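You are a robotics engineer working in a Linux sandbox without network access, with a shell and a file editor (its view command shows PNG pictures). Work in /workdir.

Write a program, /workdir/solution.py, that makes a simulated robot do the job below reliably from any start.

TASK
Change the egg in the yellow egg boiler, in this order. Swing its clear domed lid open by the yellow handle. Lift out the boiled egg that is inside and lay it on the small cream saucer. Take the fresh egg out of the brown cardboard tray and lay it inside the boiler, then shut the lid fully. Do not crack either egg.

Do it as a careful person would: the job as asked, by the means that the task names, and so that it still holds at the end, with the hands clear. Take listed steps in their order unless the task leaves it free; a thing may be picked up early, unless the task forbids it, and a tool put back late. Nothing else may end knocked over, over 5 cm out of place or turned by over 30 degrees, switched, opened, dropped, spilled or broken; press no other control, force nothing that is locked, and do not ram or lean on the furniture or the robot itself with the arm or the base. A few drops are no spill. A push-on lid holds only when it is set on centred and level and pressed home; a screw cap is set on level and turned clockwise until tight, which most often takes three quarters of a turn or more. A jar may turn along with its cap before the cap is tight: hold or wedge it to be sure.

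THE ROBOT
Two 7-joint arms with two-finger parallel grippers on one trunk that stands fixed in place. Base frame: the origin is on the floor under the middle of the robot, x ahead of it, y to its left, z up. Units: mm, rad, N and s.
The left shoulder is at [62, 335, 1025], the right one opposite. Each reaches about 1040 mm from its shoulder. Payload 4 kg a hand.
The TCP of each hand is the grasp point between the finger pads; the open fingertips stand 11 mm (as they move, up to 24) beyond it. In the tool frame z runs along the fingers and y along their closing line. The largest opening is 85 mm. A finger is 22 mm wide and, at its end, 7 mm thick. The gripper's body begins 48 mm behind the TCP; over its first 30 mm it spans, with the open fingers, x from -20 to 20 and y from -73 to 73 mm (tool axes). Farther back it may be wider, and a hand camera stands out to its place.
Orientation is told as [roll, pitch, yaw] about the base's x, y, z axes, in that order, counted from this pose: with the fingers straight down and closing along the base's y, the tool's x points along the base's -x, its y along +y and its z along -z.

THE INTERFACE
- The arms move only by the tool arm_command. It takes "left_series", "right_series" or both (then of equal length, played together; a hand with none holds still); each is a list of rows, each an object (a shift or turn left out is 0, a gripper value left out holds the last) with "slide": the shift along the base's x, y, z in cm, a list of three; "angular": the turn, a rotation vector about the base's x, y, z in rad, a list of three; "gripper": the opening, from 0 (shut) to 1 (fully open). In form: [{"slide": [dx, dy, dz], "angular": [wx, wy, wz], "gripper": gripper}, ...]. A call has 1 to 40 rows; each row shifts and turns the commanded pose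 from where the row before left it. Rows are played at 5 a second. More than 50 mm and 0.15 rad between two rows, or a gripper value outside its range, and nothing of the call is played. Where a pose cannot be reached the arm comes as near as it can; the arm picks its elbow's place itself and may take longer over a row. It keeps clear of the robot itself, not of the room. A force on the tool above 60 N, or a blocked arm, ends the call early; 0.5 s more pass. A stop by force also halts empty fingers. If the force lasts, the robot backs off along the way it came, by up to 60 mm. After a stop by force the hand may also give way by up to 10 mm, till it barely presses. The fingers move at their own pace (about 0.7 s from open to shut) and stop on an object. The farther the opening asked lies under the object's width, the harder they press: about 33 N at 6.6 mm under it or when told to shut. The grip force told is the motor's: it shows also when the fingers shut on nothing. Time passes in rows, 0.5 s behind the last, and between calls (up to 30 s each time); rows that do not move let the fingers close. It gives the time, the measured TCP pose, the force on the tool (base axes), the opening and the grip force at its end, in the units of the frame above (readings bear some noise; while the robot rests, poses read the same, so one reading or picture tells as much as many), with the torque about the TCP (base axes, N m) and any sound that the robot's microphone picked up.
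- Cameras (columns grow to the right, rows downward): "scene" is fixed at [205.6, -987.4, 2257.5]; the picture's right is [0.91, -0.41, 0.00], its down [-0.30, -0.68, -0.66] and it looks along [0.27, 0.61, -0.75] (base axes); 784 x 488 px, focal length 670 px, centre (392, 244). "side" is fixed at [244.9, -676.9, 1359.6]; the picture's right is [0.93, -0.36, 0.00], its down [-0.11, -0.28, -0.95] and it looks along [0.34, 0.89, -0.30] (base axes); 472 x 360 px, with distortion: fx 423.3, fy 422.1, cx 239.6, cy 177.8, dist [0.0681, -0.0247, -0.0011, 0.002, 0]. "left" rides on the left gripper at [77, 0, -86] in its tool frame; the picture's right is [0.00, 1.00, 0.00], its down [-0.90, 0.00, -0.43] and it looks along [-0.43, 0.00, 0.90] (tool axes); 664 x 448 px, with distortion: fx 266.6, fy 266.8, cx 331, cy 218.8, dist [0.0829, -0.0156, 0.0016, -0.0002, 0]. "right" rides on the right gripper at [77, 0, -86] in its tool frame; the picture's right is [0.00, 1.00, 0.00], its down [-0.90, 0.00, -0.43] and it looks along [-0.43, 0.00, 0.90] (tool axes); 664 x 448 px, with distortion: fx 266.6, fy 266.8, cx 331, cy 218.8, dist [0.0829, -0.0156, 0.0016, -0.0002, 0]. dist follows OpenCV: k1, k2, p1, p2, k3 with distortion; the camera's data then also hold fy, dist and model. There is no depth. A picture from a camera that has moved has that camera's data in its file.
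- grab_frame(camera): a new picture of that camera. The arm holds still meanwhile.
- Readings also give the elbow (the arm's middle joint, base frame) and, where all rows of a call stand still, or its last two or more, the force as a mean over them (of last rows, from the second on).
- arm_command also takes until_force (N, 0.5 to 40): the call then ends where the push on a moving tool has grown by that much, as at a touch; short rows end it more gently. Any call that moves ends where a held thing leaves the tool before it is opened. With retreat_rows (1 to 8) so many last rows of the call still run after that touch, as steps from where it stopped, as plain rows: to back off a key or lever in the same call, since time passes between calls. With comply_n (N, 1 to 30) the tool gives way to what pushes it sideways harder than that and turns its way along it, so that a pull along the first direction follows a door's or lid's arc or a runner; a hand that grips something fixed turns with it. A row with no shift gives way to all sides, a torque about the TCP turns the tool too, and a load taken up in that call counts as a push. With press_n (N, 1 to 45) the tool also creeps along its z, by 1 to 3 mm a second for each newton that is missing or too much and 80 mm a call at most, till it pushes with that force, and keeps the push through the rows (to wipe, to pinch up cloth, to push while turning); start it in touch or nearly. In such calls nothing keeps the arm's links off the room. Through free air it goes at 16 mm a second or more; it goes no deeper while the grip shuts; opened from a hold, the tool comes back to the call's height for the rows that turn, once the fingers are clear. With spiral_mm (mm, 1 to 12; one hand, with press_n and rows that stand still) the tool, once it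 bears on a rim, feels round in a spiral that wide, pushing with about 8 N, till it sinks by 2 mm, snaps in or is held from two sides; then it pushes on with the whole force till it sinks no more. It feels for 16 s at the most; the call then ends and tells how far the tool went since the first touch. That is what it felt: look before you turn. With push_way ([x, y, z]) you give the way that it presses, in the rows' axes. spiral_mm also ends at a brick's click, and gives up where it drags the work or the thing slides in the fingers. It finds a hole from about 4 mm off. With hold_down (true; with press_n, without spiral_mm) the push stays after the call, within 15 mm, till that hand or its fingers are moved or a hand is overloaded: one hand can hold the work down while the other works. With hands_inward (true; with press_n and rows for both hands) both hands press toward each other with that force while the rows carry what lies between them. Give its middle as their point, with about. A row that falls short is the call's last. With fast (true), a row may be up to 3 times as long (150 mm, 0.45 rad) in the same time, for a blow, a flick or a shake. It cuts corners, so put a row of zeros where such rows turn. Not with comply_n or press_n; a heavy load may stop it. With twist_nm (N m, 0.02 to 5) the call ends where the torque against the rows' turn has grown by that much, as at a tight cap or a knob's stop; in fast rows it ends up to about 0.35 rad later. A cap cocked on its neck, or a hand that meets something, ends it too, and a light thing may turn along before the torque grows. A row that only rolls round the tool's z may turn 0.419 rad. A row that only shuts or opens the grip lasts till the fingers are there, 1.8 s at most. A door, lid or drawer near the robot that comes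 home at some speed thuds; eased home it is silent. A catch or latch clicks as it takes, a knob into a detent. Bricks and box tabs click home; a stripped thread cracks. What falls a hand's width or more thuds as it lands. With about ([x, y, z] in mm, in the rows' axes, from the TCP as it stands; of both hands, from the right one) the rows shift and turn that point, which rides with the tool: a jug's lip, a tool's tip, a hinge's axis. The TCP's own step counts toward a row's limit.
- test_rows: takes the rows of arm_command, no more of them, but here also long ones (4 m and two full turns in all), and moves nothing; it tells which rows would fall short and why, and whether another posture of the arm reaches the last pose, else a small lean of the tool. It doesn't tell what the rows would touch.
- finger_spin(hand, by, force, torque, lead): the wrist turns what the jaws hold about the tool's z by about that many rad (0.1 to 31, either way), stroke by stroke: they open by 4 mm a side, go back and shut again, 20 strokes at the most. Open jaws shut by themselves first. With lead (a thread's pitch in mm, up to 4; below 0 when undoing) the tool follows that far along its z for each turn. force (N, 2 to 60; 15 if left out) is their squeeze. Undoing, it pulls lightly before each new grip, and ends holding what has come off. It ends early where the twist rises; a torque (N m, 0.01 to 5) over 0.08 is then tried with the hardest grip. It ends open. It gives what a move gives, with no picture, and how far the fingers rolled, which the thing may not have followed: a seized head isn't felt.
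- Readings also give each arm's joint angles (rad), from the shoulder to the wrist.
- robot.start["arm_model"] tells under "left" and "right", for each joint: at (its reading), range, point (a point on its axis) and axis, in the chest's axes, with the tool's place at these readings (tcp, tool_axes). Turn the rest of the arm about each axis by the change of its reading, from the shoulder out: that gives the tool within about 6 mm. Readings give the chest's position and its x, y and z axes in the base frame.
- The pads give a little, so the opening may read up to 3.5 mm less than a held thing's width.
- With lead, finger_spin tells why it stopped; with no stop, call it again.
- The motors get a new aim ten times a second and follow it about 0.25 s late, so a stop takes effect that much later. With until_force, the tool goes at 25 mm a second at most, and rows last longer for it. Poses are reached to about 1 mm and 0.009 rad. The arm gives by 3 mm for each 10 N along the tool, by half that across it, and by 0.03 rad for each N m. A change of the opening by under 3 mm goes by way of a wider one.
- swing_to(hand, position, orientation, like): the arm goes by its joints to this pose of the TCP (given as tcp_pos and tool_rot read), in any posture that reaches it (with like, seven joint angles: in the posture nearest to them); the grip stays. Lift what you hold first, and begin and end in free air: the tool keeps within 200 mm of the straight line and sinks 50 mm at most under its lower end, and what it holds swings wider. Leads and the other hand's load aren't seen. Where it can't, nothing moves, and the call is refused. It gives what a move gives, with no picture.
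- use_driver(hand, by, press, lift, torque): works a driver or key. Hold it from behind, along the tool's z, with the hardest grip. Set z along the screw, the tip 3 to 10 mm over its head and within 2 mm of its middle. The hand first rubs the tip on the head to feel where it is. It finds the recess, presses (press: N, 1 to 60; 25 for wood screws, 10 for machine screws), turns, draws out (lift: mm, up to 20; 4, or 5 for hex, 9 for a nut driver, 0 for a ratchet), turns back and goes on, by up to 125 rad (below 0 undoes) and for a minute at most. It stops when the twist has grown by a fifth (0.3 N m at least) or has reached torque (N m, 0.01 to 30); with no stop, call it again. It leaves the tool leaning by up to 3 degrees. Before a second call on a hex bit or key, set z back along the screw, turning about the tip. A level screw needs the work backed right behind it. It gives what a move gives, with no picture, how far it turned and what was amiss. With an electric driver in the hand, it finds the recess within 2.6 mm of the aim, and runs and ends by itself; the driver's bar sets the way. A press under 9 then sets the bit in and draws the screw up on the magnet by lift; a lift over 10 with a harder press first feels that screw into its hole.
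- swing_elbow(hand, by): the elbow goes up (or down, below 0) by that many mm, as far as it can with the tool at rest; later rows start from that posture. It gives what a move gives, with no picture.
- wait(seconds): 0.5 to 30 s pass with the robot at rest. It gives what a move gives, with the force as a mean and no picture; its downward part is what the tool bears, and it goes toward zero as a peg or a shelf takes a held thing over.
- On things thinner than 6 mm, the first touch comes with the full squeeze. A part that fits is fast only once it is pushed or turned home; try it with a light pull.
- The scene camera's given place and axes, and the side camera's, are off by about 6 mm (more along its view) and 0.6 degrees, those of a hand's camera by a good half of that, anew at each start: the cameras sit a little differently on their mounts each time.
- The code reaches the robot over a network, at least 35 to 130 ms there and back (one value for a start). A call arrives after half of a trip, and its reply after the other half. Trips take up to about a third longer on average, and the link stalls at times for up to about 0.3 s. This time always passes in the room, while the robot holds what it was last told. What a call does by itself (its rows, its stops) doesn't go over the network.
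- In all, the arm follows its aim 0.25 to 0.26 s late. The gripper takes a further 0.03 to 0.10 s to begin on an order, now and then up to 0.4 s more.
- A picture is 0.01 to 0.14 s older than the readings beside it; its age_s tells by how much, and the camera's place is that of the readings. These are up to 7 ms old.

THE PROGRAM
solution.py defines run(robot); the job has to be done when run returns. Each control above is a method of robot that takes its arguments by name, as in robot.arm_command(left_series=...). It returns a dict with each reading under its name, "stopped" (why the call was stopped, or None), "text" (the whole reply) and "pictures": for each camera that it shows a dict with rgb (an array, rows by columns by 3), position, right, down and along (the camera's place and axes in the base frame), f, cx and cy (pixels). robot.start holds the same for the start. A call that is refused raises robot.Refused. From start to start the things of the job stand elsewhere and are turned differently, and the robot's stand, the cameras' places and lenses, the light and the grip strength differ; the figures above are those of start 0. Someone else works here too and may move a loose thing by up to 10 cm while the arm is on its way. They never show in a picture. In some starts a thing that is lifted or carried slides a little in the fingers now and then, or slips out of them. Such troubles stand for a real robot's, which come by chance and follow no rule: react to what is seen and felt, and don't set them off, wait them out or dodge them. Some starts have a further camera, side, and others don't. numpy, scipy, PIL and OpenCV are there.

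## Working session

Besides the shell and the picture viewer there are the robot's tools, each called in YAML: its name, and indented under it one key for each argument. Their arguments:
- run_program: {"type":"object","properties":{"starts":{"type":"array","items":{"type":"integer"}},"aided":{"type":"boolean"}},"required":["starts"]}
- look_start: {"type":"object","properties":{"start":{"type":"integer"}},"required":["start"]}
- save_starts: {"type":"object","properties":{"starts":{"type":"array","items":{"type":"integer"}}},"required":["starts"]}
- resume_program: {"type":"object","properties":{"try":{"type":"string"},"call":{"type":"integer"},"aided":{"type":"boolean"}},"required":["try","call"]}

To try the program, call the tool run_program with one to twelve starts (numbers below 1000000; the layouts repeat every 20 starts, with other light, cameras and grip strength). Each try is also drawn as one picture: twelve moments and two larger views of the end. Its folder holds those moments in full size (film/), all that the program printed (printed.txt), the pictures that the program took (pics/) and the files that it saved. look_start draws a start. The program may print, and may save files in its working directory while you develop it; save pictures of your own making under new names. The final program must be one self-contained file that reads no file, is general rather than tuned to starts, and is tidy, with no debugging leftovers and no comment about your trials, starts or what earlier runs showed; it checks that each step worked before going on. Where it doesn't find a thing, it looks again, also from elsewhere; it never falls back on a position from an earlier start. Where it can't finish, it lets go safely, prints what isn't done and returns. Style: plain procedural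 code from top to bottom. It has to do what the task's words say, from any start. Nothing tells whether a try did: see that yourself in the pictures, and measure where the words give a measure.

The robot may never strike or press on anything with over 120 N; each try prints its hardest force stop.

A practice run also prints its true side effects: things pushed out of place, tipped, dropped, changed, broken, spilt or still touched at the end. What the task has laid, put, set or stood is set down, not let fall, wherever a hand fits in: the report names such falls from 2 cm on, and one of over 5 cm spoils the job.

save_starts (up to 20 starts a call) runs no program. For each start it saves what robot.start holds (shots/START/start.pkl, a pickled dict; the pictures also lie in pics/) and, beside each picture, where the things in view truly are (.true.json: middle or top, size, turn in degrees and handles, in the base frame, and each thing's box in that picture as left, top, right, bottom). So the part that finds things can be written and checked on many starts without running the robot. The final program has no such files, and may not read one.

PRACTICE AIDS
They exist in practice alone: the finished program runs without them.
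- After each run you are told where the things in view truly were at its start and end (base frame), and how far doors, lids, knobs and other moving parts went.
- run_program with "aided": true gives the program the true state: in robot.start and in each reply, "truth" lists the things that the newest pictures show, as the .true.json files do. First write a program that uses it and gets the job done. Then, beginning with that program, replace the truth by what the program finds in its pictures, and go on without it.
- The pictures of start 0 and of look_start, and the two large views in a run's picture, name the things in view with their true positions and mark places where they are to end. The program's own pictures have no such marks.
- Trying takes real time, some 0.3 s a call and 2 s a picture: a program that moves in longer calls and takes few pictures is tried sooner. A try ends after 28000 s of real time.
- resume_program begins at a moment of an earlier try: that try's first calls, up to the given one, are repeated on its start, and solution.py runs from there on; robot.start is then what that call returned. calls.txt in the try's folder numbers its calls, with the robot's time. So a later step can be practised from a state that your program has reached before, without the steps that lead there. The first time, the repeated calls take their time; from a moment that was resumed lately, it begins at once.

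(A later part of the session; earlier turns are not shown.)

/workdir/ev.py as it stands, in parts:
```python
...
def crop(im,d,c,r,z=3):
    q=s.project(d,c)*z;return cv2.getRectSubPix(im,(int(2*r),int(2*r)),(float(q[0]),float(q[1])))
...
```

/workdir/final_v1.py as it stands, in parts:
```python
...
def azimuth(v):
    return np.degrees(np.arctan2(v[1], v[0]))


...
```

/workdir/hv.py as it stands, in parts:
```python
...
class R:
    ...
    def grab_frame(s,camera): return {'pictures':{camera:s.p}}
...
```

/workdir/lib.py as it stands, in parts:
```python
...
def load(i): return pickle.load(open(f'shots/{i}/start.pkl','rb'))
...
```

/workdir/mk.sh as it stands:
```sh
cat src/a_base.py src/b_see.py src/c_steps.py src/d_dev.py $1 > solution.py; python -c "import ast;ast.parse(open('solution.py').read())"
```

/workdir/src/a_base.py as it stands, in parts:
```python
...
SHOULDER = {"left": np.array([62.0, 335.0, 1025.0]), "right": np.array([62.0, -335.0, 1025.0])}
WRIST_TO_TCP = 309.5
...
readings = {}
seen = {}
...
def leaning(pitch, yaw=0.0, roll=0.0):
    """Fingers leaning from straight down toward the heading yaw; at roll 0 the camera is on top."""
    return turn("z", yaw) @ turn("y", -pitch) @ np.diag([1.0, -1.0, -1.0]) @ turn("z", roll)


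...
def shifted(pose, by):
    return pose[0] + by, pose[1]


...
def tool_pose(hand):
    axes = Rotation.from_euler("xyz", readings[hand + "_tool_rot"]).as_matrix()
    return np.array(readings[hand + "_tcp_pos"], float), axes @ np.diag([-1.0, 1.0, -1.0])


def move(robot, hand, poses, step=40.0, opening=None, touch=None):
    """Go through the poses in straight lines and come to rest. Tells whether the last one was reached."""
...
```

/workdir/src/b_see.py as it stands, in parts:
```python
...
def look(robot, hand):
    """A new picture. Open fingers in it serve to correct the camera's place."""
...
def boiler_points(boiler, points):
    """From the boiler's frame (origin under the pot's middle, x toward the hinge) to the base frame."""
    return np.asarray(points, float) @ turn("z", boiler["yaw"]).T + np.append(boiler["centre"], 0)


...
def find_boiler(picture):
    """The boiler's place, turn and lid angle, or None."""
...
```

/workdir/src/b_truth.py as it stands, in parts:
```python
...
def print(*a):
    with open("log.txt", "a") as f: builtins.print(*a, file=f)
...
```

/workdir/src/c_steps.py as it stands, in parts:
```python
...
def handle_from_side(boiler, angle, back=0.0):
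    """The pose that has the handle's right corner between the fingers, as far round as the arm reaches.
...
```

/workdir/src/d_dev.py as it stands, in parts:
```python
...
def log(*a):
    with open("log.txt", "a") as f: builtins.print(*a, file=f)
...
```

```bash
cd /workdir && cat kin.py; ls shots | head -30; ls shots/13 shots/13/pics 2>/dev/null; python - <<'E'
import json,glob
for f in sorted(glob.glob('/workdir/shots/13/pics/*.true.json')):
    d=json.load(open(f))
    print(f)
    it = d if isinstance(d,list) else d.get('things',d)
    for x in it: print('  ',json.dumps(x)[:250])
E
```

```text
import numpy as np,pickle
from scipy.spatial.transform import Rotation as Rot
from scipy.optimize import least_squares
AM=pickle.load(open('shots/0/start.pkl','rb'))['arm_model']
def fk(h,q):
    m=AM[h];R=np.eye(3);t=np.array([0,0,1025.]);pts=[]
    for a,p,ax,qq in zip(m['at'],m['point'],m['axis'],q):
        p=np.array(p);pts.append(R@p+t);Q=Rot.from_rotvec(np.array(ax)/np.linalg.norm(ax)*(qq-a)).as_matrix()
        t=t+R@(p-Q@p);R=R@Q
    return R@np.array(m['tcp'])+t,R@np.array(m['tool_axes']).T,np.array(pts)
def ik(h,p,R,q0,q3=None):
    def f(q):
        a,A,P=fk(h,q);return np.r_[(a-p)/300,Rot.from_matrix(A@R.T).as_rotvec(),(q[2]-(q0[2] if q3 is None else q3))*0.05]
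    s=least_squares(f,q0);return s.x,np.linalg.norm(s.fun[:6])
0
1
10
11
12
13
14
15
16
17
18
19
2
3
4
5
6
7
8
9
shots/13:
pics
start.pkl

shots/13/pics:
000_left.json
000_left.png
000_left.true.json
000_right.json
000_right.png
000_right.true.json
000_scene.json
000_scene.png
000_scene.true.json
000_side.json
000_side.png
000_side.true.json
/workdir/shots/13/pics/000_left.true.json
   {"name": "egg boiler lid", "centre": [683.0, -60.0, 1058.0], "handles": [[683.0, -60.0, 1108.0]], "moves": "turns", "axis": [0.0, 1.0, 0.0], "pivot": [754.0, -60.0, 980.0], "now": 22.7, "shut_open": [0.0, 100.0], "box": [176, 342, 248, 417]}
   {"name": "egg", "centre": [715.0, -59.0, 984.0], "size": [43.0, 43.0, 57.0], "yaw": 85.0, "tilt": 21, "foot_top_z": [949.0, 1020.0], "box": [194, 347, 222, 378]}
   {"name": "saucer", "top": [425.0, 212.0, 905.0], "size": [63.0, 63.0], "yaw": 81.0}
   {"name": "egg", "centre": [389.0, -143.0, 924.0], "size": [43.0, 43.0, 57.0], "yaw": -20.0, "tilt": 96, "foot_top_z": [894.0, 954.0], "box": [99, 166, 147, 194]}
   {"name": "egg boiler", "top": [660.0, -60.0, 945.0], "size": [116.0, 116.0], "yaw": -90.0}
   {"name": "egg tray", "centre": [420.0, -180.0, 915.0], "size": [160.0, 110.0, 30.0], "yaw": 90.0, "tilt": 0, "foot_top_z": [900.0, 930.0], "box": [28, 159, 175, 233]}
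   {"name": "saucer", "centre": [425.0, 212.0, 911.0], "size": [136.0, 136.0, 22.0], "yaw": 81.0, "tilt": 0, "foot_top_z": [900.0, 922.0], "box": [318, 158, 401, 236]}
   {"name": "pressure cooker lid", "centre": [659.0, 260.0, 1105.0], "handles": [[606.0, 260.0, 1149.0]], "moves": "turns", "axis": [0.0, 1.0, 0.0], "pivot": [788.0, 260.0, 1095.0], "now": -0.0, "shut_open": [0.0, 98.0], "box": [310, 340, 449, 435]}
   {"name": "pressure cooker switch", "centre": [513.0, 260.0, 935.0], "handles": [[509.0, 260.0, 934.0]], "moves": "turns", "axis": [0.0, 1.0, 0.0], "pivot": [524.0, 260.0, 939.0], "now": -0.0, "shut_open": [0.0, 40.0], "box": [379, 246, 394, 257]}
   {"name": "pressure cooker lock", "centre": [690.0, 260.0, 1136.0], "handles": [[690.0, 260.0, 1144.0]], "moves": "turns", "axis": [0.0, 0.0, -1.0], "pivot": [690.0, 260.0, 1124.0], "now": 0.0, "shut_open": [0.0, 90.0]}
   {"name": "egg boiler switch", "centre": [549.0, -60.0, 915.0], "handles": [[545.0, -60.0, 914.0]], "moves": "turns", "axis": [0.0, 1.0, 0.0], "pivot": [560.0, -60.0, 919.0], "now": -0.0, "shut_open": [0.0, 40.0], "box": [202, 259, 211, 264]}
   {"name": "milk jug", "centre": [429.0, -430.0, 968.0], "size": [137.0, 96.0, 135.0], "yaw": -180.0, "tilt": 0, "foot_top_z": [900.0, 1035.0], "box": [-24, 204, -14, 235]}
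   {"name": "pressure cooker", "centre": [659.0, 260.0, 995.0], "size": [240.0, 270.0, 190.0], "yaw": -90.0, "tilt": 0, "foot_top_z": [900.0, 1090.0], "box": [312, 252, 431, 400]}
   {"name": "frother jug", "centre": [650.0, -318.0, 1000.0], "size": [141.0, 100.0, 120.0], "yaw": -120.0, "tilt": 0, "foot_top_z": [940.0, 1060.0], "box": [-29, 306, 103, 409]}
   {"name": "rice cup", "centre": [420.0, 460.0, 948.0], "size": [80.0, 76.0, 95.0], "yaw": 90.0, "tilt": 0, "foot_top_z": [900.0, 995.0], "box": [489, 172, 591, 243]}
   {"name": "milk frother switch", "centre": [569.0, -322.0, 915.0], "handles": [[565.0, -322.0, 914.0]], "moves": "turns", "axis": [0.0, 1.0, 0.0], "pivot": [580.0, -322.0, 919.0], "now": -0.0, "shut_open": [0.0, 40.0], "box": [47, 271, 59, 282]}
/workdir/shots/13/pics/000_right.true.json
   {"name": "egg boiler lid", "centre": [683.0, -60.0, 1058.0], "handles": [[683.0, -60.0, 1108.0]], "moves": "turns", "axis": [0.0, 1.0, 0.0], "pivot": [754.0, -60.0, 980.0], "now": 22.7, "shut_open": [0.0, 100.0], "box": [329, 332, 439, 405]}
   {"name": "egg", "centre": [715.0, -59.0, 984.0], "size": [43.0, 43.0, 57.0], "yaw": 85.0, "tilt": 21, "foot_top_z": [949.0, 1020.0], "box": [365, 341, 388, 371]}
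   {"name": "saucer", "top": [425.0, 212.0, 905.0], "size": [63.0, 63.0], "yaw": 81.0}
   {"name": "egg", "centre": [389.0, -143.0, 924.0], "size": [43.0, 43.0, 57.0], "yaw": -20.0, "tilt": 96, "foot_top_z": [894.0, 954.0], "box": [313, 163, 349, 190]}
   {"name": "egg boiler", "top": [660.0, -60.0, 945.0], "size": [116.0, 116.0], "yaw": -90.0}
   {"name": "egg tray", "centre": [420.0, -180.0, 915.0], "size": [160.0, 110.0, 30.0], "yaw": 90.0, "tilt": 0, "foot_top_z": [900.0, 930.0], "box": [253, 157, 359, 227]}
   {"name": "saucer", "centre": [425.0, 212.0, 911.0], "size": [136.0, 136.0, 22.0], "yaw": 81.0, "tilt": 0, "foot_top_z": [900.0, 922.0], "box": [510, 151, 609, 234]}
   {"name": "pressure cooker lid", "centre": [659.0, 260.0, 1105.0], "handles": [[606.0, 260.0, 1149.0]], "moves": "turns", "axis": [0.0, 1.0, 0.0], "pivot": [788.0, 260.0, 1095.0], "now": -0.0, "shut_open": [0.0, 98.0], "box": [528, 338, 692, 461]}
   {"name": "pressure cooker switch", "centre": [513.0, 260.0, 935.0], "handles": [[509.0, 260.0, 934.0]], "moves": "turns", "axis": [0.0, 1.0, 0.0], "pivot": [524.0, 260.0, 939.0], "now": -0.0, "shut_open": [0.0, 40.0], "box": [567, 245, 587, 256]}
   {"name": "pressure cooker lock", "centre": [690.0, 260.0, 1136.0], "handles": [[690.0, 260.0, 1144.0]], "moves": "turns", "axis": [0.0, 0.0, -1.0], "pivot": [690.0, 260.0, 1124.0], "now": 0.0, "shut_open": [0.0, 90.0]}
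   {"name": "egg boiler switch", "centre": [549.0, -60.0, 915.0], "handles": [[545.0, -60.0, 914.0]], "moves": "turns", "axis": [0.0, 1.0, 0.0], "pivot": [560.0, -60.0, 919.0], "now": -0.0, "shut_open": [0.0, 40.0], "box": [373, 253, 380, 264]}
   {"name": "milk jug", "centre": [429.0, -430.0, 968.0], "size": [137.0, 96.0, 135.0], "yaw": -180.0, "tilt": 0, "foot_top_z": [900.0, 1035.0], "box": [50, 161, 188, 281]}
   {"name": "pressure cooker", "centre": [659.0, 260.0, 995.0], "size": [240.0, 270.0, 190.0], "yaw": -90.0, "tilt": 0, "foot_top_z": [900.0, 1090.0], "box": [476, 249, 691, 438]}
   {"name": "frother jug", "centre": [650.0, -318.0, 1000.0], "size": [141.0, 100.0, 120.0], "yaw": -120.0, "tilt": 0, "foot_top_z": [940.0, 1060.0], "box": [199, 297, 273, 400]}
   {"name": "rice cup", "centre": [420.0, 460.0, 948.0], "size": [80.0, 76.0, 95.0], "yaw": 90.0, "tilt": 0, "foot_top_z": [900.0, 995.0]}
   {"name": "milk frother switch", "centre": [569.0, -322.0, 915.0], "handles": [[565.0, -322.0, 914.0]], "moves": "turns", "axis": [0.0, 1.0, 0.0], "pivot": [580.0, -322.0, 919.0], "now": -0.0, "shut_open": [0.0, 40.0]}
/workdir/shots/13/pics/000_scene.true.json
   {"name": "egg boiler lid", "centre": [683.0, -60.0, 1058.0], "handles": [[683.0, -60.0, 1108.0]], "moves": "turns", "axis": [0.0, 1.0, 0.0], "pivot": [754.0, -60.0, 980.0], "now": 22.7, "shut_open": [0.0, 100.0], "box": [452, 242, 524, 298]}
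   {"name": "egg", "centre": [715.0, -59.0, 984.0], "size": [43.0, 43.0, 57.0], "yaw": 85.0, "tilt": 21, "foot_top_z": [949.0, 1020.0], "box": [493, 283, 512, 305]}
   {"name": "saucer", "top": [425.0, 212.0, 905.0], "size": [63.0, 63.0], "yaw": 81.0}
   {"name": "egg", "centre": [389.0, -143.0, 924.0], "size": [43.0, 43.0, 57.0], "yaw": -20.0, "tilt": 96, "foot_top_z": [894.0, 954.0], "box": [388, 344, 409, 364]}
   {"name": "egg boiler", "top": [660.0, -60.0, 945.0], "size": [116.0, 116.0], "yaw": -90.0}
   {"name": "egg tray", "centre": [420.0, -180.0, 915.0], "size": [160.0, 110.0, 30.0], "yaw": 90.0, "tilt": 0, "foot_top_z": [900.0, 930.0], "box": [380, 338, 460, 387]}
   {"name": "saucer", "centre": [425.0, 212.0, 911.0], "size": [136.0, 136.0, 22.0], "yaw": 81.0, "tilt": 0, "foot_top_z": [900.0, 922.0], "box": [321, 296, 373, 316]}
   {"name": "pressure cooker lid", "centre": [659.0, 260.0, 1105.0], "handles": [[606.0, 260.0, 1149.0]], "moves": "turns", "axis": [0.0, 1.0, 0.0], "pivot": [788.0, 260.0, 1095.0], "now": -0.0, "shut_open": [0.0, 98.0], "box": [374, 205, 464, 245]}
   {"name": "pressure cooker switch", "centre": [513.0, 260.0, 935.0], "handles": [[509.0, 260.0, 934.0]], "moves": "turns", "axis": [0.0, 1.0, 0.0], "pivot": [524.0, 260.0, 939.0], "now": -0.0, "shut_open": [0.0, 40.0], "box": [365, 285, 375, 292]}
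   {"name": "pressure cooker lock", "centre": [690.0, 260.0, 1136.0], "handles": [[690.0, 260.0, 1144.0]], "moves": "turns", "axis": [0.0, 0.0, -1.0], "pivot": [690.0, 260.0, 1124.0], "now": 0.0, "shut_open": [0.0, 90.0], "box": [420, 204, 435, 215]}
   {"name": "egg boiler switch", "centre": [549.0, -60.0, 915.0], "handles": [[545.0, -60.0, 914.0]], "moves": "turns", "axis": [0.0, 1.0, 0.0], "pivot": [560.0, -60.0, 919.0], "now": -0.0, "shut_open": [0.0, 40.0], "box": [438, 329, 447, 336]}
   {"name": "milk jug", "centre": [429.0, -430.0, 968.0], "size": [137.0, 96.0, 135.0], "yaw": -180.0, "tilt": 0, "foot_top_z": [900.0, 1035.0], "box": [461, 337, 533, 429]}
   {"name": "pressure cooker", "centre": [659.0, 260.0, 995.0], "size": [240.0, 270.0, 190.0], "yaw": -90.0, "tilt": 0, "foot_top_z": [900.0, 1090.0], "box": [366, 225, 465, 306]}
   {"name": "frother jug", "centre": [650.0, -318.0, 1000.0], "size": [141.0, 100.0, 120.0], "yaw": -120.0, "tilt": 0, "foot_top_z": [940.0, 1060.0], "box": [526, 287, 577, 358]}
   {"name": "rice cup", "centre": [420.0, 460.0, 948.0], "size": [80.0, 76.0, 95.0], "yaw": 90.0, "tilt": 0, "foot_top_z": [900.0, 995.0], "box": [306, 251, 325, 289]}
   {"name": "milk frother switch", "centre": [569.0, -322.0, 915.0], "handles": [[565.0, -322.0, 914.0]], "moves": "turns", "axis": [0.0, 1.0, 0.0], "pivot": [580.0, -322.0, 919.0], "now": -0.0, "shut_open": [0.0, 40.0]}
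/workdir/shots/13/pics/000_side.true.json
   {"name": "egg boiler lid", "centre": [683.0, -60.0, 1058.0], "handles": [[683.0, -60.0, 1108.0]], "moves": "turns", "axis": [0.0, 1.0, 0.0], "pivot": [754.0, -60.0, 980.0], "now": 22.7, "shut_open": [0.0, 100.0], "box": [174, 140, 238, 189]}
   {"name": "egg", "centre": [715.0, -59.0, 984.0], "size": [43.0, 43.0, 57.0], "yaw": 85.0, "tilt": 21, "foot_top_z": [949.0, 1020.0], "box": [186, 176, 201, 195]}
   {"name": "saucer", "top": [425.0, 212.0, 905.0], "size": [63.0, 63.0], "yaw": 81.0}
   {"name": "egg", "centre": [389.0, -143.0, 924.0], "size": [43.0, 43.0, 57.0], "yaw": -20.0, "tilt": 96, "foot_top_z": [894.0, 954.0], "box": [304, 218, 323, 233]}
   {"name": "egg boiler", "top": [660.0, -60.0, 945.0], "size": [116.0, 116.0], "yaw": -90.0}
   {"name": "egg tray", "centre": [420.0, -180.0, 915.0], "size": [160.0, 110.0, 30.0], "yaw": 90.0, "tilt": 0, "foot_top_z": [900.0, 930.0], "box": [275, 203, 341, 244]}
   {"name": "saucer", "centre": [425.0, 212.0, 911.0], "size": [136.0, 136.0, 22.0], "yaw": 81.0, "tilt": 0, "foot_top_z": [900.0, 922.0], "box": [167, 271, 241, 317]}
   {"name": "pressure cooker lid", "centre": [659.0, 260.0, 1105.0], "handles": [[606.0, 260.0, 1149.0]], "moves": "turns", "axis": [0.0, 1.0, 0.0], "pivot": [788.0, 260.0, 1095.0], "now": -0.0, "shut_open": [0.0, 98.0], "box": [26, 155, 164, 221]}
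   {"name": "pressure cooker switch", "centre": [513.0, 260.0, 935.0], "handles": [[509.0, 260.0, 934.0]], "moves": "turns", "axis": [0.0, 1.0, 0.0], "pivot": [524.0, 260.0, 939.0], "now": -0.0, "shut_open": [0.0, 40.0], "box": [145, 272, 161, 286]}
   {"name": "pressure cooker lock", "centre": [690.0, 260.0, 1136.0], "handles": [[690.0, 260.0, 1144.0]], "moves": "turns", "axis": [0.0, 0.0, -1.0], "pivot": [690.0, 260.0, 1124.0], "now": 0.0, "shut_open": [0.0, 90.0], "box": [78, 151, 96, 168]}
   {"name": "egg boiler switch", "centre": [549.0, -60.0, 915.0], "handles": [[545.0, -60.0, 914.0]], "moves": "turns", "axis": [0.0, 1.0, 0.0], "pivot": [560.0, -60.0, 919.0], "now": -0.0, "shut_open": [0.0, 40.0], "box": [238, 221, 245, 227]}
   {"name": "milk jug", "centre": [429.0, -430.0, 968.0], "size": [137.0, 96.0, 135.0], "yaw": -180.0, "tilt": 0, "foot_top_z": [900.0, 1035.0], "box": [325, 151, 347, 201]}
   {"name": "pressure cooker", "centre": [659.0, 260.0, 995.0], "size": [240.0, 270.0, 190.0], "yaw": -90.0, "tilt": 0, "foot_top_z": [900.0, 1090.0], "box": [26, 185, 169, 301]}
   {"name": "frother jug", "centre": [650.0, -318.0, 1000.0], "size": [141.0, 100.0, 120.0], "yaw": -120.0, "tilt": 0, "foot_top_z": [940.0, 1060.0], "box": [245, 140, 287, 186]}
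   {"name": "rice cup", "centre": [420.0, 460.0, 948.0], "size": [80.0, 76.0, 95.0], "yaw": 90.0, "tilt": 0, "foot_top_z": [900.0, 995.0], "box": [41, 315, 109, 364]}
   {"name": "milk frother switch", "centre": [569.0, -322.0, 915.0], "handles": [[565.0, -322.0, 914.0]], "moves": "turns", "axis": [0.0, 1.0, 0.0], "pivot": [580.0, -322.0, 919.0], "now": -0.0, "shut_open": [0.0, 40.0], "box": [284, 190, 291, 196]}
```

View /workdir/runs/026_start2413/film/11_182s.png

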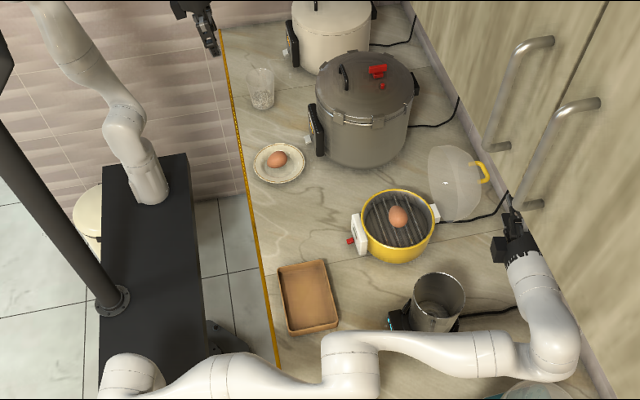

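```bash
cd /workdir && cat > tmp/x.py <<'E'

def run(robot):
    readings.update(robot.start)
    r=readings
    log("start", tool_pose("right")[0], r["right_joint angles"], r["right_elbow"])
    pic = look(robot, "right")
    for hand in ("right",):
        pass
    seen["boiler"] = find_boiler(pic)
    log(seen["boiler"])
    b=seen["boiler"]
    beside = boiler_points(b, [-50, -110, 1210]), leaning(50, b["yaw"] + 20)
    clear = handle_from_side(b, b["angle"], 60)
    log("clear", clear[0], clear[1][:,2]*100, "wrist", clear[0]-WRIST_TO_TCP*clear[1][:,2], np.linalg.norm(clear[0]-WRIST_TO_TCP*clear[1][:,2]-SHOULDER["right"]))
    move(robot,"right",[beside, shifted(clear, [-30, 0, 50]), clear], opening=28)
    log(readings["text"])
    for c in ("scene","side"):
        try: robot.grab_frame(camera=c)
        except Exception as e: log(e)
    move(robot,"right",[shifted(clear, [-30, 0, 50]), beside], opening=85)
    move(robot,"right",[(np.array([420.,-330,1330]), leaning(50,-50))])
    rr=robot.grab_frame(camera="right")
    for x in rr["truth"]: log(x)
E
sh mk.sh tmp/x.py
```

```text
(no output)
```

resume_program:
  try: "026_start2413"
  call: 93
  aided: true

```text
start 2413: the program ran to its end; ended at 183 s after 7 calls; force stops 0; side effects: none; picture: runs/027_start2413/film.png
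truly, at the start (base frame, mm): egg boiler lid middle [683.0, -60.0, 1058.0], turned to 22.7 degrees (shut 0.0, open 100.0); egg middle [715.0, -59.0, 984.0], turned 85.0 degrees; saucer top [425.0, 212.0, 905.0], turned 81.0 degrees; egg middle [389.0, -143.0, 924.0], turned -20.0 degrees; egg boiler top [660.0, -60.0, 945.0], turned -90.0 degrees; egg tray middle [420.0, -180.0, 915.0], turned 90.0 degrees; saucer middle [425.0, 212.0, 911.0], turned 81.0 degrees; pressure cooker lid middle [659.0, 260.0, 1105.0], turned to -0.0 degrees (shut 0.0, open 98.0); pressure cooker switch middle [513.0, 260.0, 935.0], turned to -0.0 degrees (shut 0.0, open 40.0); pressure cooker lock middle [690.0, 260.0, 1136.0], turned to 0.0 degrees (shut 0.0, open 90.0); milk jug middle [429.0, -430.0, 968.0], turned -180.0 degrees; egg boiler switch middle [549.0, -60.0, 915.0], turned to -0.0 degrees (shut 0.0, open 40.0); milk frother switch middle [569.0, -322.0, 915.0], turned to -0.0 degrees (shut 0.0, open 40.0); frother jug middle [650.0, -318.0, 1000.0], turned -120.0 degrees; pressure cooker middle [659.0, 260.0, 995.0], turned -90.0 degrees
truly, at the end (base frame, mm): egg boiler lid middle [798.0, -58.0, 1076.0], turned to 89.5 degrees (shut 0.0, open 100.0); egg middle [421.0, 217.0, 924.0], turned -83.0 degrees; saucer top [425.0, 212.0, 905.0], turned 81.0 degrees; egg middle [659.0, -58.0, 982.0], turned -7.0 degrees; egg boiler top [660.0, -59.0, 945.0], turned -89.0 degrees; rice cup middle [420.0, 460.0, 948.0], turned 90.0 degrees; saucer middle [425.0, 212.0, 911.0], turned 81.0 degrees; pressure cooker switch middle [513.0, 260.0, 935.0], turned to -0.0 degrees (shut 0.0, open 40.0); pressure cooker lid middle [659.0, 260.0, 1105.0], turned to -0.0 degrees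 (shut 0.0, open 98.0); milk jug middle [429.0, -430.0, 968.0], turned -180.0 degrees; pressure cooker lock middle [690.0, 260.0, 1136.0], turned to 0.0 degrees (shut 0.0, open 90.0); frother jug middle [650.0, -318.0, 1000.0], turned -120.0 degrees; pressure cooker middle [659.0, 260.0, 995.0], turned -90.0 degrees; milk frother switch middle [569.0, -322.0, 915.0], turned to -0.0 degrees (shut 0.0, open 40.0); egg tray middle [420.0, -180.0, 915.0], turned 90.0 degrees
truly, parts that move: egg boiler lid turns from 0 (shut) to 100 (open) degrees: 22.7 at the start, 22.4 to 89.5 on the way, 89.5 at the end; pressure cooker lid turns from 0 (shut) to 98 (open) degrees: -0 at the start, -0 to -0 on the way, -0 at the end; pressure cooker switch turns from 0 (shut) to 40 (open) degrees: -0 at the start, -0 to -0 on the way, -0 at the end; pressure cooker lock turns from 0 (shut) to 90 (open) degrees: 0 at the start, 0 to 0 on the way, 0 at the end; egg boiler switch turns from 0 (shut) to 40 (open) degrees: -0 at the start, -0 to -0 on the way, -0 at the end; milk frother switch turns from 0 (shut) to 40 (open) degrees: -0 at the start, -0 to -0 on the way, -0 at the end; rice drawer slides from 0 (shut) to 380 (open) mm: 0 at the start, 0 to 0 on the way, 0 at the end; utensil top drawer slides from 0 (shut) to 380 (open) mm: 0 at the start, 0 to 0 on the way, 0 at the end
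```

```bash
cd /workdir && cut -c1-900 runs/027_start2413/log.txt; ls runs/027_start2413/pics runs/027_start2413/film
```

```text
start [ 541.1  -58.1 1162.6] [1.016, 0.134, 0.166, 1.766, 1.007, 0.799, -1.438] [94.0, -284.2, 1440.2]
  LOOK 0  [(89.5, 660.0, -58.0)] [[421.0, 217.0, 924.0], [659.0, -58.0, 982.0]] [[425.0, 212.0]] [[420.0, -180.0]]
    find_pot [661.4 -58.9] []
    fit_boiler [661.5 -58.9] 1.0 92.0 []
{'centre': array([661.5, -58.9]), 'yaw': np.float64(0.9807997877957204), 'angle': np.float64(91.98120835321579)}
clear [ 852.7 -147.7 1108.5] [ 25.2  93.9 -23.6] wrist [ 774.8 -438.2 1181.5] 737.0302891253874
r  t176 [ 848. -149. 1118.] err [-4.8 -0.9  9.6] F [0.3, 0.5, 0.0] w 27.9 0.0 q<-0.2 1.3 -0.3 0.0 -1.0 1.5 -0.2 elb [ 463. -400. 1123.] >  
clock: 176.3
left_tcp_pos: [319.7, 340.2, 1233.3]
left_tool_rot: [0.0, 0.175, -3.14]
left_force: [-0.4, -0.9, -0.2]
left_torque: [0.0, -0.02, -0.02]
left_width: 84.9
left_gripper_force: 0.1
left_joint angles: [0.344, -0.237, 0.258, 1.464, 0.075, 1.731, -0.07]
left_elbow: [-30.5, 368.5, 1435.8]
right_tcp_pos: [847.9, -148.6, 1118.1]
right_tool_rot: [-1.334, 0.032, 2.88]
right_force: [0.3, 0.5, 0.0]
right_torque: [0.02, -0.04, -0.02]
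right_width: 27.9
right_gripper_force: 0.0
right_joint angles: [-0.157, 1.337, -0.269, 0.03, -1.047, 1.504, -0.197]
right_elbow: [463.3, -400.1, 1122.7]
right hand out of reach, approached as far as the arm can: row 16 (row 16: joint 4 at its end (1 is at the shoulder); short by 10.0 mm and 0.0 rad)
right joints allow a turn about the tool's z of: [2.793, -3.142]
chest position: [-0.1, -0.0, 1024.8]
chest axes: [[1.0, 0.0, 0.0], [0.0, 1.0, 0.0], [0.0, 0.0, 1.0]]
r  t180 [ 612. -170. 1209.] err [-1.9 -0.7 -1.3] F [-0.5, 0.6, -0.5] w 85.1 0.0 q<0.1 0.1 -0.1 1.6 -0.2 0.6 0.3 elb [  87. -332. 1444.] >  
r  t183 [ 420. -330. 1330.] err [ 0.3 -0.2  0.1] F [-0.2, 0.9, 0.4] w 85.1 0.0 q<0.1 -0.1 -0.6 1.3 0.8 1.7 -1.3 elb [  32. -339. 1445.] >  
{'name': 'egg boiler lid', 'centre': [798.0, -58.0, 1076.0], 'handles': [[844.0, -57.0, 1095.0]], 'moves': 'turns', 'axis': [-0.01, 1.0, 0.0], 'pivot': [754.0, -58.0, 980.0], 'now': 89.5, 'shut_open': [0.0, 100.0]}
{'name': 'egg', 'centre': [421.0, 217.0, 924.0], 'size': [43.0, 43.0, 57.0], 'yaw': -83.0, 'tilt': 109, 'foot_top_z': [893.0, 956.0]}
{'name': 'saucer', 'top': [425.0, 212.0, 905.0], 'size': [63.0, 63.0], 'yaw': 81.0}
{'name': 'egg', 'centre': [659.0, -58.0, 982.0], 'size': [43.0, 43.0, 57.0], 'yaw': -7.0, 'tilt': 95, 'foot_top_z': [949.0, 1014.0]}
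{'name': 'egg boiler', 'top': [660.0, -59.0, 945.0], 'size': [116.0, 116.0], 'yaw': -89.0}
{'name': 'rice cup', 'centre': [420.0, 460.0, 948.0], 'size': [80.0, 76.0, 95.0], 'yaw': 90.0, 'tilt': 0, 'foot_top_z': [900.0, 995.0]}
{'name': 'saucer', 'centre': [425.0, 212.0, 911.0], 'size': [136.0, 136.0, 22.0], 'yaw': 81.0, 'tilt': 0, 'foot_top_z': [900.0, 922.0]}
{'name': 'pressure cooker switch', 'centre': [513.0, 260.0, 935.0], 'handles': [[509.0, 260.0, 934.0]], 'moves': 'turns', 'axis': [0.0, 1.0, 0.0], 'pivot': [524.0, 260.0, 939.0], 'now': -0.0, 'shut_open': [0.0, 40.0]}
{'name': 'pressure cooker lid', 'centre': [659.0, 260.0, 1105.0], 'handles': [[606.0, 260.0, 1149.0]], 'moves': 'turns', 'axis': [0.0, 1.0, 0.0], 'pivot': [788.0, 260.0, 1095.0], 'now': -0.0, 'shut_open': [0.0, 98.0]}
{'name': 'milk jug', 'centre': [429.0, -430.0, 968.0], 'size': [137.0, 96.0, 135.0], 'yaw': -180.0, 'tilt': 0, 'foot_top_z': [900.0, 1035.0]}
{'name': 'pressure cooker lock', 'centre': [690.0, 260.0, 1136.0], 'handles': [[690.0, 260.0, 1144.0]], 'moves': 'turns', 'axis': [0.0, 0.0, -1.0], 'pivot': [690.0, 260.0, 1124.0], 'now': 0.0, 'shut_open': [0.0, 90.0]}
{'name': 'frother jug', 'centre': [650.0, -318.0, 1000.0], 'size': [141.0, 100.0, 120.0], 'yaw': -120.0, 'tilt': 0, 'foot_top_z': [940.0, 1060.0]}
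{'name': 'pressure cooker', 'centre': [659.0, 260.0, 995.0], 'size': [240.0, 270.0, 190.0], 'yaw': -90.0, 'tilt': 0, 'foot_top_z': [900.0, 1090.0]}
{'name': 'milk frother switch', 'centre': [569.0, -322.0, 915.0], 'handles': [[565.0, -322.0, 914.0]], 'moves': 'turns', 'axis': [0.0, 1.0, 0.0], 'pivot': [580.0, -322.0, 919.0], 'now': -0.0, 'shut_open': [0.0, 40.0]}
{'name': 'egg tray', 'centre': [420.0, -180.0, 915.0], 'size': [160.0, 110.0, 30.0], 'yaw': 90.0, 'tilt': 0, 'foot_top_z': [900.0, 930.0]}
runs/027_start2413/film:
00_0s.png
01_14s.png
02_33s.png
03_48s.png
04_66s.png
05_76s.png
06_94s.png
07_108s.png
08_131s.png
09_145s.png
10_176s.png
11_183s.png

runs/027_start2413/pics:
118_right.json
118_right.png
119_right.json
119_right.png
122_scene.json
122_scene.png
123_side.json
123_side.png
126_right.json
126_right.png
```

```bash
cd /workdir && python - <<'E'
from PIL import Image
d='runs/027_start2413/pics/'
a=[Image.open(d+n) for n in ('122_scene.png','123_side.png','126_right.png')]
W=784+664;H=488+448
im=Image.new('RGB',(W,H)); im.paste(a[0],(0,0)); im.paste(a[2],(784,0)); im.paste(a[1],(0,488)); im.paste(Image.open('runs/027_start2413/film/10_176s.png'),(600,488)); im.save('tmp/m.png')
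E
```

```text
(no output)
```

View /workdir/tmp/m.png

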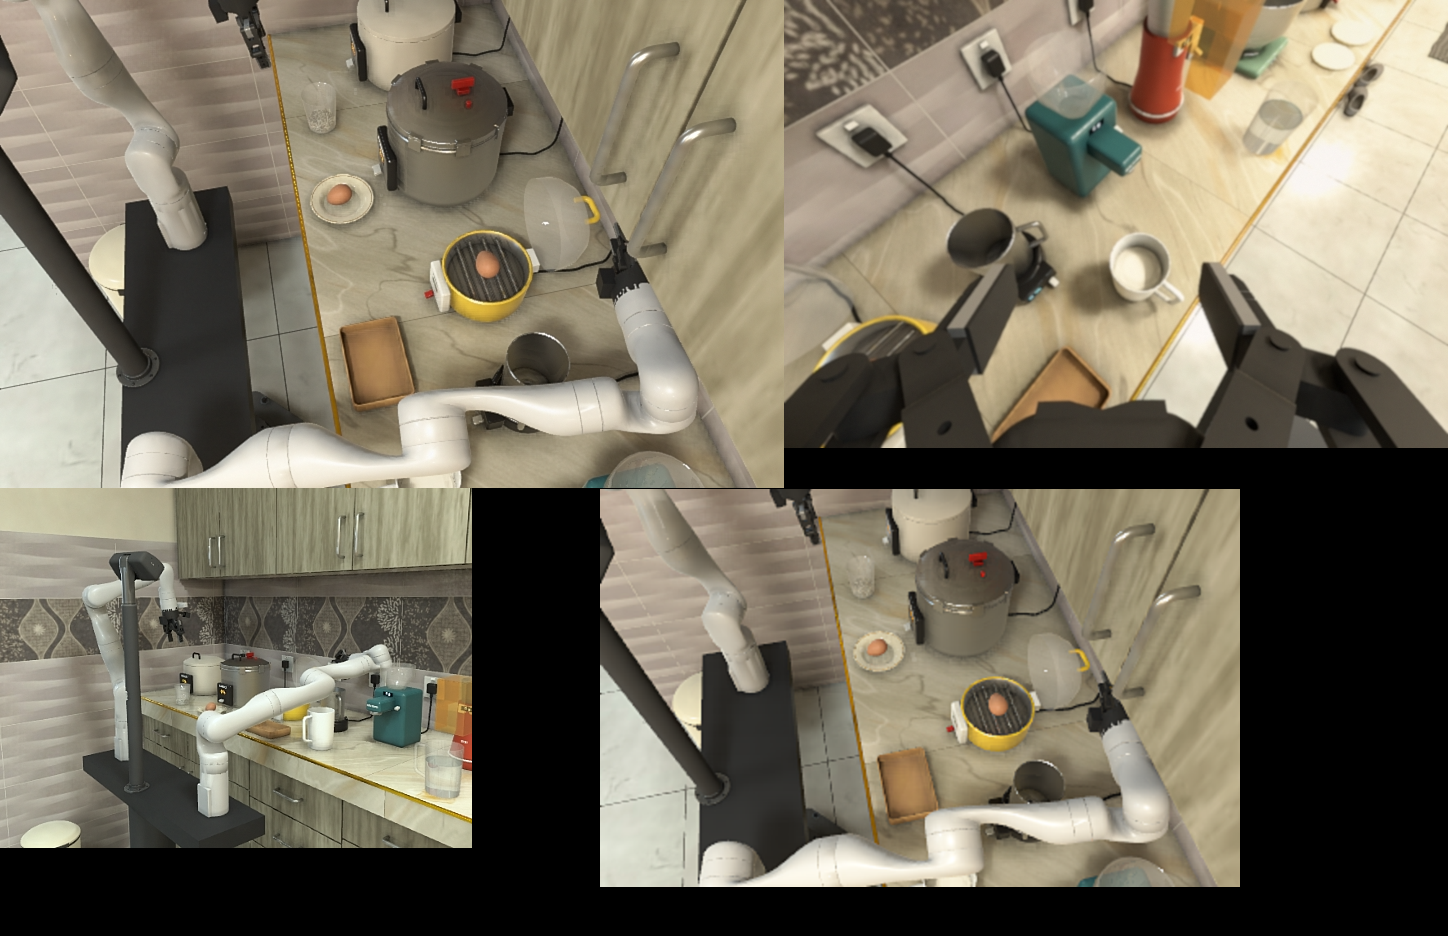

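```bash
cd /workdir && python - <<'E'
from PIL import Image
d='runs/027_start2413/pics/'
a=Image.open(d+'126_right.png').crop((220,10,380,200)).resize((640,760),Image.LANCZOS)
b=Image.open(d+'123_side.png').crop((340,140,440,270)).resize((600,780),Image.LANCZOS)
im=Image.new('RGB',(1240,780)); im.paste(a,(0,0)); im.paste(b,(640,0)); im.save('tmp/m.png')
E
cat runs/027_start2413/pics/123_side.json | head -50 | tr -d '\n '; echo; cat runs/027_start2413/pics/126_right.json | tr -d '\n '; echo; cat runs/027_start2413/pics/122_scene.json | tr -d '\n '
```

```text
{"position":[-784.5,-1564.5,1455.5],"right":[0.7907,-0.6121,0.0],"down":[-0.098,-0.1266,-0.9871],"along":[0.6042,0.7805,-0.1601],"f":482.1,"cx":239.6,"cy":177.8,"fy":480.8,"dist":[0.0681,-0.0247,-0.0011,0.002,0],"model":"radial","age_s":0.019}
{"position":[409.0,-318.6,1444.4],"right":[-0.7685,-0.6399,-0.0038],"down":[-0.5816,0.7009,-0.4128],"along":[0.2668,-0.315,-0.9108],"f":266.6,"cx":331.0,"cy":218.8,"fy":266.8,"dist":[0.0829,-0.0156,0.0016,-0.0002,0],"model":"radial","age_s":0.017}
{"position":[342.3,-717.2,2035.7],"right":[0.9775,-0.2108,0.0],"down":[-0.1701,-0.7889,-0.5904],"along":[0.1245,0.5772,-0.8071],"f":670.4,"cx":392.0,"cy":244.0,"age_s":0.028}
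```

View /workdir/tmp/m.png

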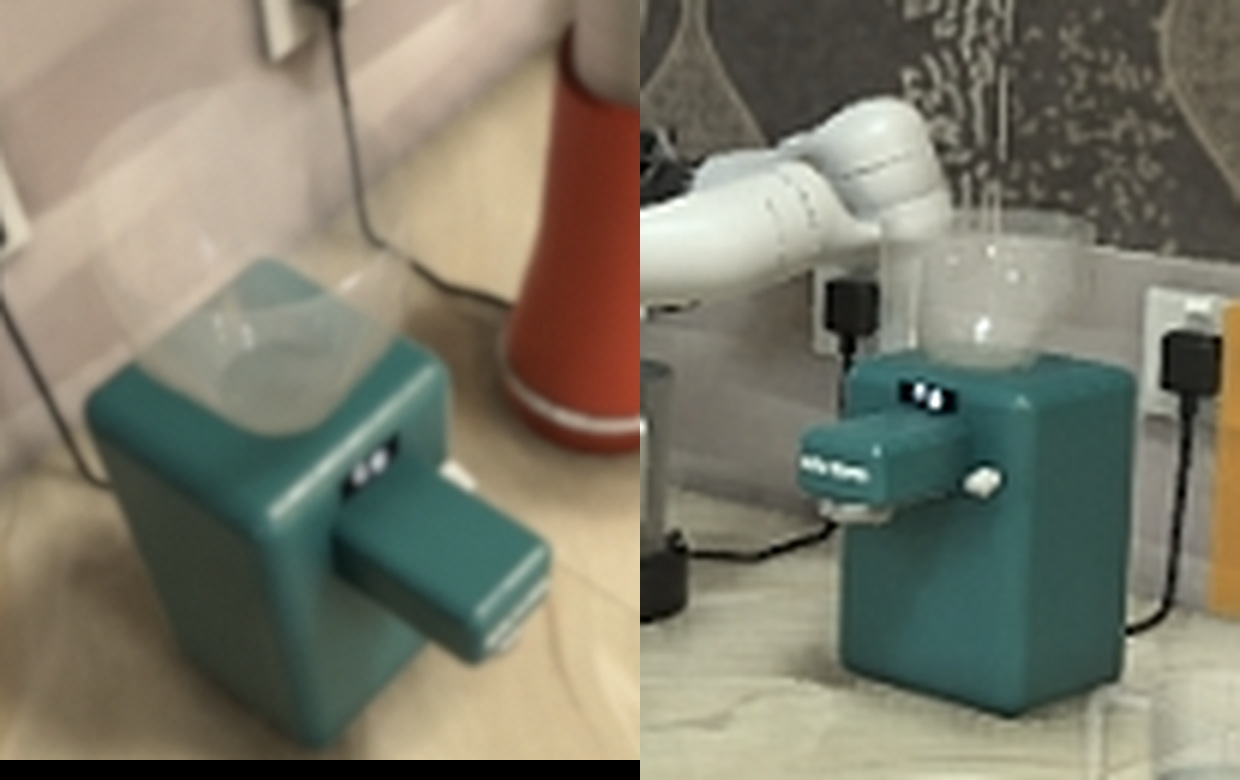

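```bash
cd /workdir && python - <<'E'
import json,numpy as np,cv2
def ray(f,u,v):
    c=json.load(open('runs/027_start2413/pics/'+f+'.json'))
    K=np.array([[c['f'],0,c['cx']],[0,c.get('fy',c['f']),c['cy']],[0,0,1]])
    x,y=cv2.undistortPoints(np.array([[[u,v]]],float),K,np.array(c.get('dist',[0]*5),float))[0,0]
    d=x*np.array(c['right'])+y*np.array(c['down'])+np.array(c['along']);return np.array(c['position']),d/np.linalg.norm(d)
rs=[ray('123_side',398,177),ray('126_right',276,61)]
A=sum(np.eye(3)-np.outer(d,d) for p,d in rs);b=sum((np.eye(3)-np.outer(d,d))@p for p,d in rs);X=np.linalg.solve(A,b);print(X,[np.linalg.norm(np.cross(X-p,d)) for p,d in rs])
print('radius',np.linalg.norm(np.cross(X-rs[0][0],ray('123_side',398+17.5,177)[1])))
E
cat > tmp/g.py <<'E'
import sys; sys.path.insert(0,'/workdir')
import importlib.util
sp=importlib.util.spec_from_file_location('s',sys.argv[1] if len(sys.argv)>1 else '/workdir/final_v1.py'); s=importlib.util.module_from_spec(sp); sp.loader.exec_module(s)
import numpy as np
np.set_printoptions(precision=0,suppress=True)
for B in [(610,-10),(610,40),(660,-60),(660,-10),(660,40),(710,-10),(710,40),(710,-60)]:
    b={'centre':np.array(B,float),'yaw':0.}
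    for a in (0,47,70,89,92):
        o=[]
        for back in (0,60):
            p,R=s.handle_from_side(b,a,back); w=p-309.5*R[:,2]
            o.append((w-[*B,0],round(np.linalg.norm(w-s.SHOULDER['right'])),round(s.azimuth(R[:,2]))))
        print(B,a,*o)
E
python tmp/g.py
```

```text
[ 710.89245036 -554.44144143 1178.55288768] [np.float64(1.9976621554653042), np.float64(1.9976621554651446)]
radius 58.96208022189922
(610, -10) 0 (array([-102., -306., 1190.]), 476, 74) (array([-117., -359., 1213.]), 471, 74)
(610, -10) 47 (array([  -0., -315., 1224.]), 583, 74) (array([ -16., -370., 1243.]), 576, 74)
(610, -10) 70 (array([  58., -319., 1206.]), 632, 74) (array([  50., -375., 1226.]), 633, 74)
(610, -10) 89 (array([ 100., -322., 1174.]), 665, 74) (array([ 100., -380., 1189.]), 671, 74)
(610, -10) 92 (array([ 106., -323., 1167.]), 670, 74) (array([ 107., -381., 1181.]), 676, 74)
(610, 40) 0 (array([-102., -306., 1190.]), 481, 74) (array([-117., -359., 1213.]), 470, 74)
(610, 40) 47 (array([  -0., -315., 1224.]), 586, 74) (array([ -16., -370., 1243.]), 575, 74)
(610, 40) 70 (array([  58., -319., 1206.]), 635, 74) (array([  50., -375., 1226.]), 631, 74)
(610, 40) 89 (array([ 100., -322., 1174.]), 667, 74) (array([ 100., -380., 1189.]), 669, 74)
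(610, 40) 92 (array([ 106., -323., 1167.]), 672, 74) (array([ 107., -381., 1181.]), 673, 74)
(660, -60) 0 (array([-102., -306., 1190.]), 524, 74) (array([-117., -359., 1213.]), 523, 74)
(660, -60) 47 (array([  -0., -315., 1224.]), 631, 74) (array([ -16., -370., 1243.]), 628, 74)
(660, -60) 70 (array([  58., -319., 1206.]), 682, 74) (array([  50., -375., 1226.]), 686, 74)
(660, -60) 89 (array([ 100., -322., 1174.]), 716, 74) (array([ 100., -380., 1189.]), 725, 74)
(660, -60) 92 (array([ 106., -323., 1167.]), 720, 74) (array([ 107., -381., 1181.]), 730, 74)
(660, -10) 0 (array([-102., -306., 1190.]), 523, 74) (array([-117., -359., 1213.]), 517, 74)
(660, -10) 47 (array([  -0., -315., 1224.]), 630, 74) (array([ -16., -370., 1243.]), 623, 74)
(660, -10) 70 (array([  58., -319., 1206.]), 680, 74) (array([  50., -375., 1226.]), 681, 74)
(660, -10) 89 (array([ 100., -322., 1174.]), 714, 74) (array([ 100., -380., 1189.]), 719, 74)
(660, -10) 92 (array([ 106., -323., 1167.]), 719, 74) (array([ 107., -381., 1181.]), 724, 74)
(660, 40) 0 (array([-102., -306., 1190.]), 527, 74) (array([-117., -359., 1213.]), 516, 74)
(660, 40) 47 (array([  -0., -315., 1224.]), 633, 74) (array([ -16., -370., 1243.]), 621, 74)
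(660, 40) 70 (array([  58., -319., 1206.]), 682, 74) (array([  50., -375., 1226.]), 679, 74)
(660, 40) 89 (array([ 100., -322., 1174.]), 716, 74) (array([ 100., -380., 1189.]), 717, 74)
(660, 40) 92 (array([ 106., -323., 1167.]), 720, 74) (array([ 107., -381., 1181.]), 722, 74)
(710, -10) 0 (array([-102., -306., 1190.]), 571, 74) (array([-117., -359., 1213.]), 564, 74)
(710, -10) 47 (array([  -0., -315., 1224.]), 678, 74) (array([ -16., -370., 1243.]), 670, 74)
(710, -10) 70 (array([  58., -319., 1206.]), 728, 74) (array([  50., -375., 1226.]), 728, 74)
(710, -10) 89 (array([  64., -310., 1174.]), 728, 67) (array([  64., -368., 1190.]), 732, 67)
(710, -10) 92 (array([  67., -309., 1168.]), 729, 66) (array([  67., -368., 1182.]), 733, 66)
(710, 40) 0 (array([-102., -306., 1190.]), 575, 74) (array([-117., -359., 1213.]), 563, 74)
(710, 40) 47 (array([  -0., -315., 1224.]), 680, 74) (array([ -16., -370., 1243.]), 668, 74)
(710, 40) 70 (array([  55., -318., 1206.]), 728, 74) (array([  48., -375., 1226.]), 724, 74)
(710, 40) 89 (array([  62., -309., 1174.]), 728, 66) (array([  62., -367., 1190.]), 729, 66)
(710, 40) 92 (array([  63., -308., 1168.]), 728, 66) (array([  63., -366., 1182.]), 729, 66)
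(710, -60) 0 (array([-102., -306., 1190.]), 571, 74) (array([-117., -359., 1213.]), 569, 74)
(710, -60) 47 (array([  -0., -315., 1224.]), 679, 74) (array([ -16., -370., 1243.]), 675, 74)
(710, -60) 70 (array([  56., -319., 1206.]), 729, 74) (array([  49., -375., 1226.]), 732, 74)
(710, -60) 89 (array([  64., -310., 1174.]), 729, 67) (array([  64., -368., 1190.]), 737, 67)
(710, -60) 92 (array([  65., -309., 1168.]), 728, 66) (array([  66., -367., 1182.]), 737, 66)
```

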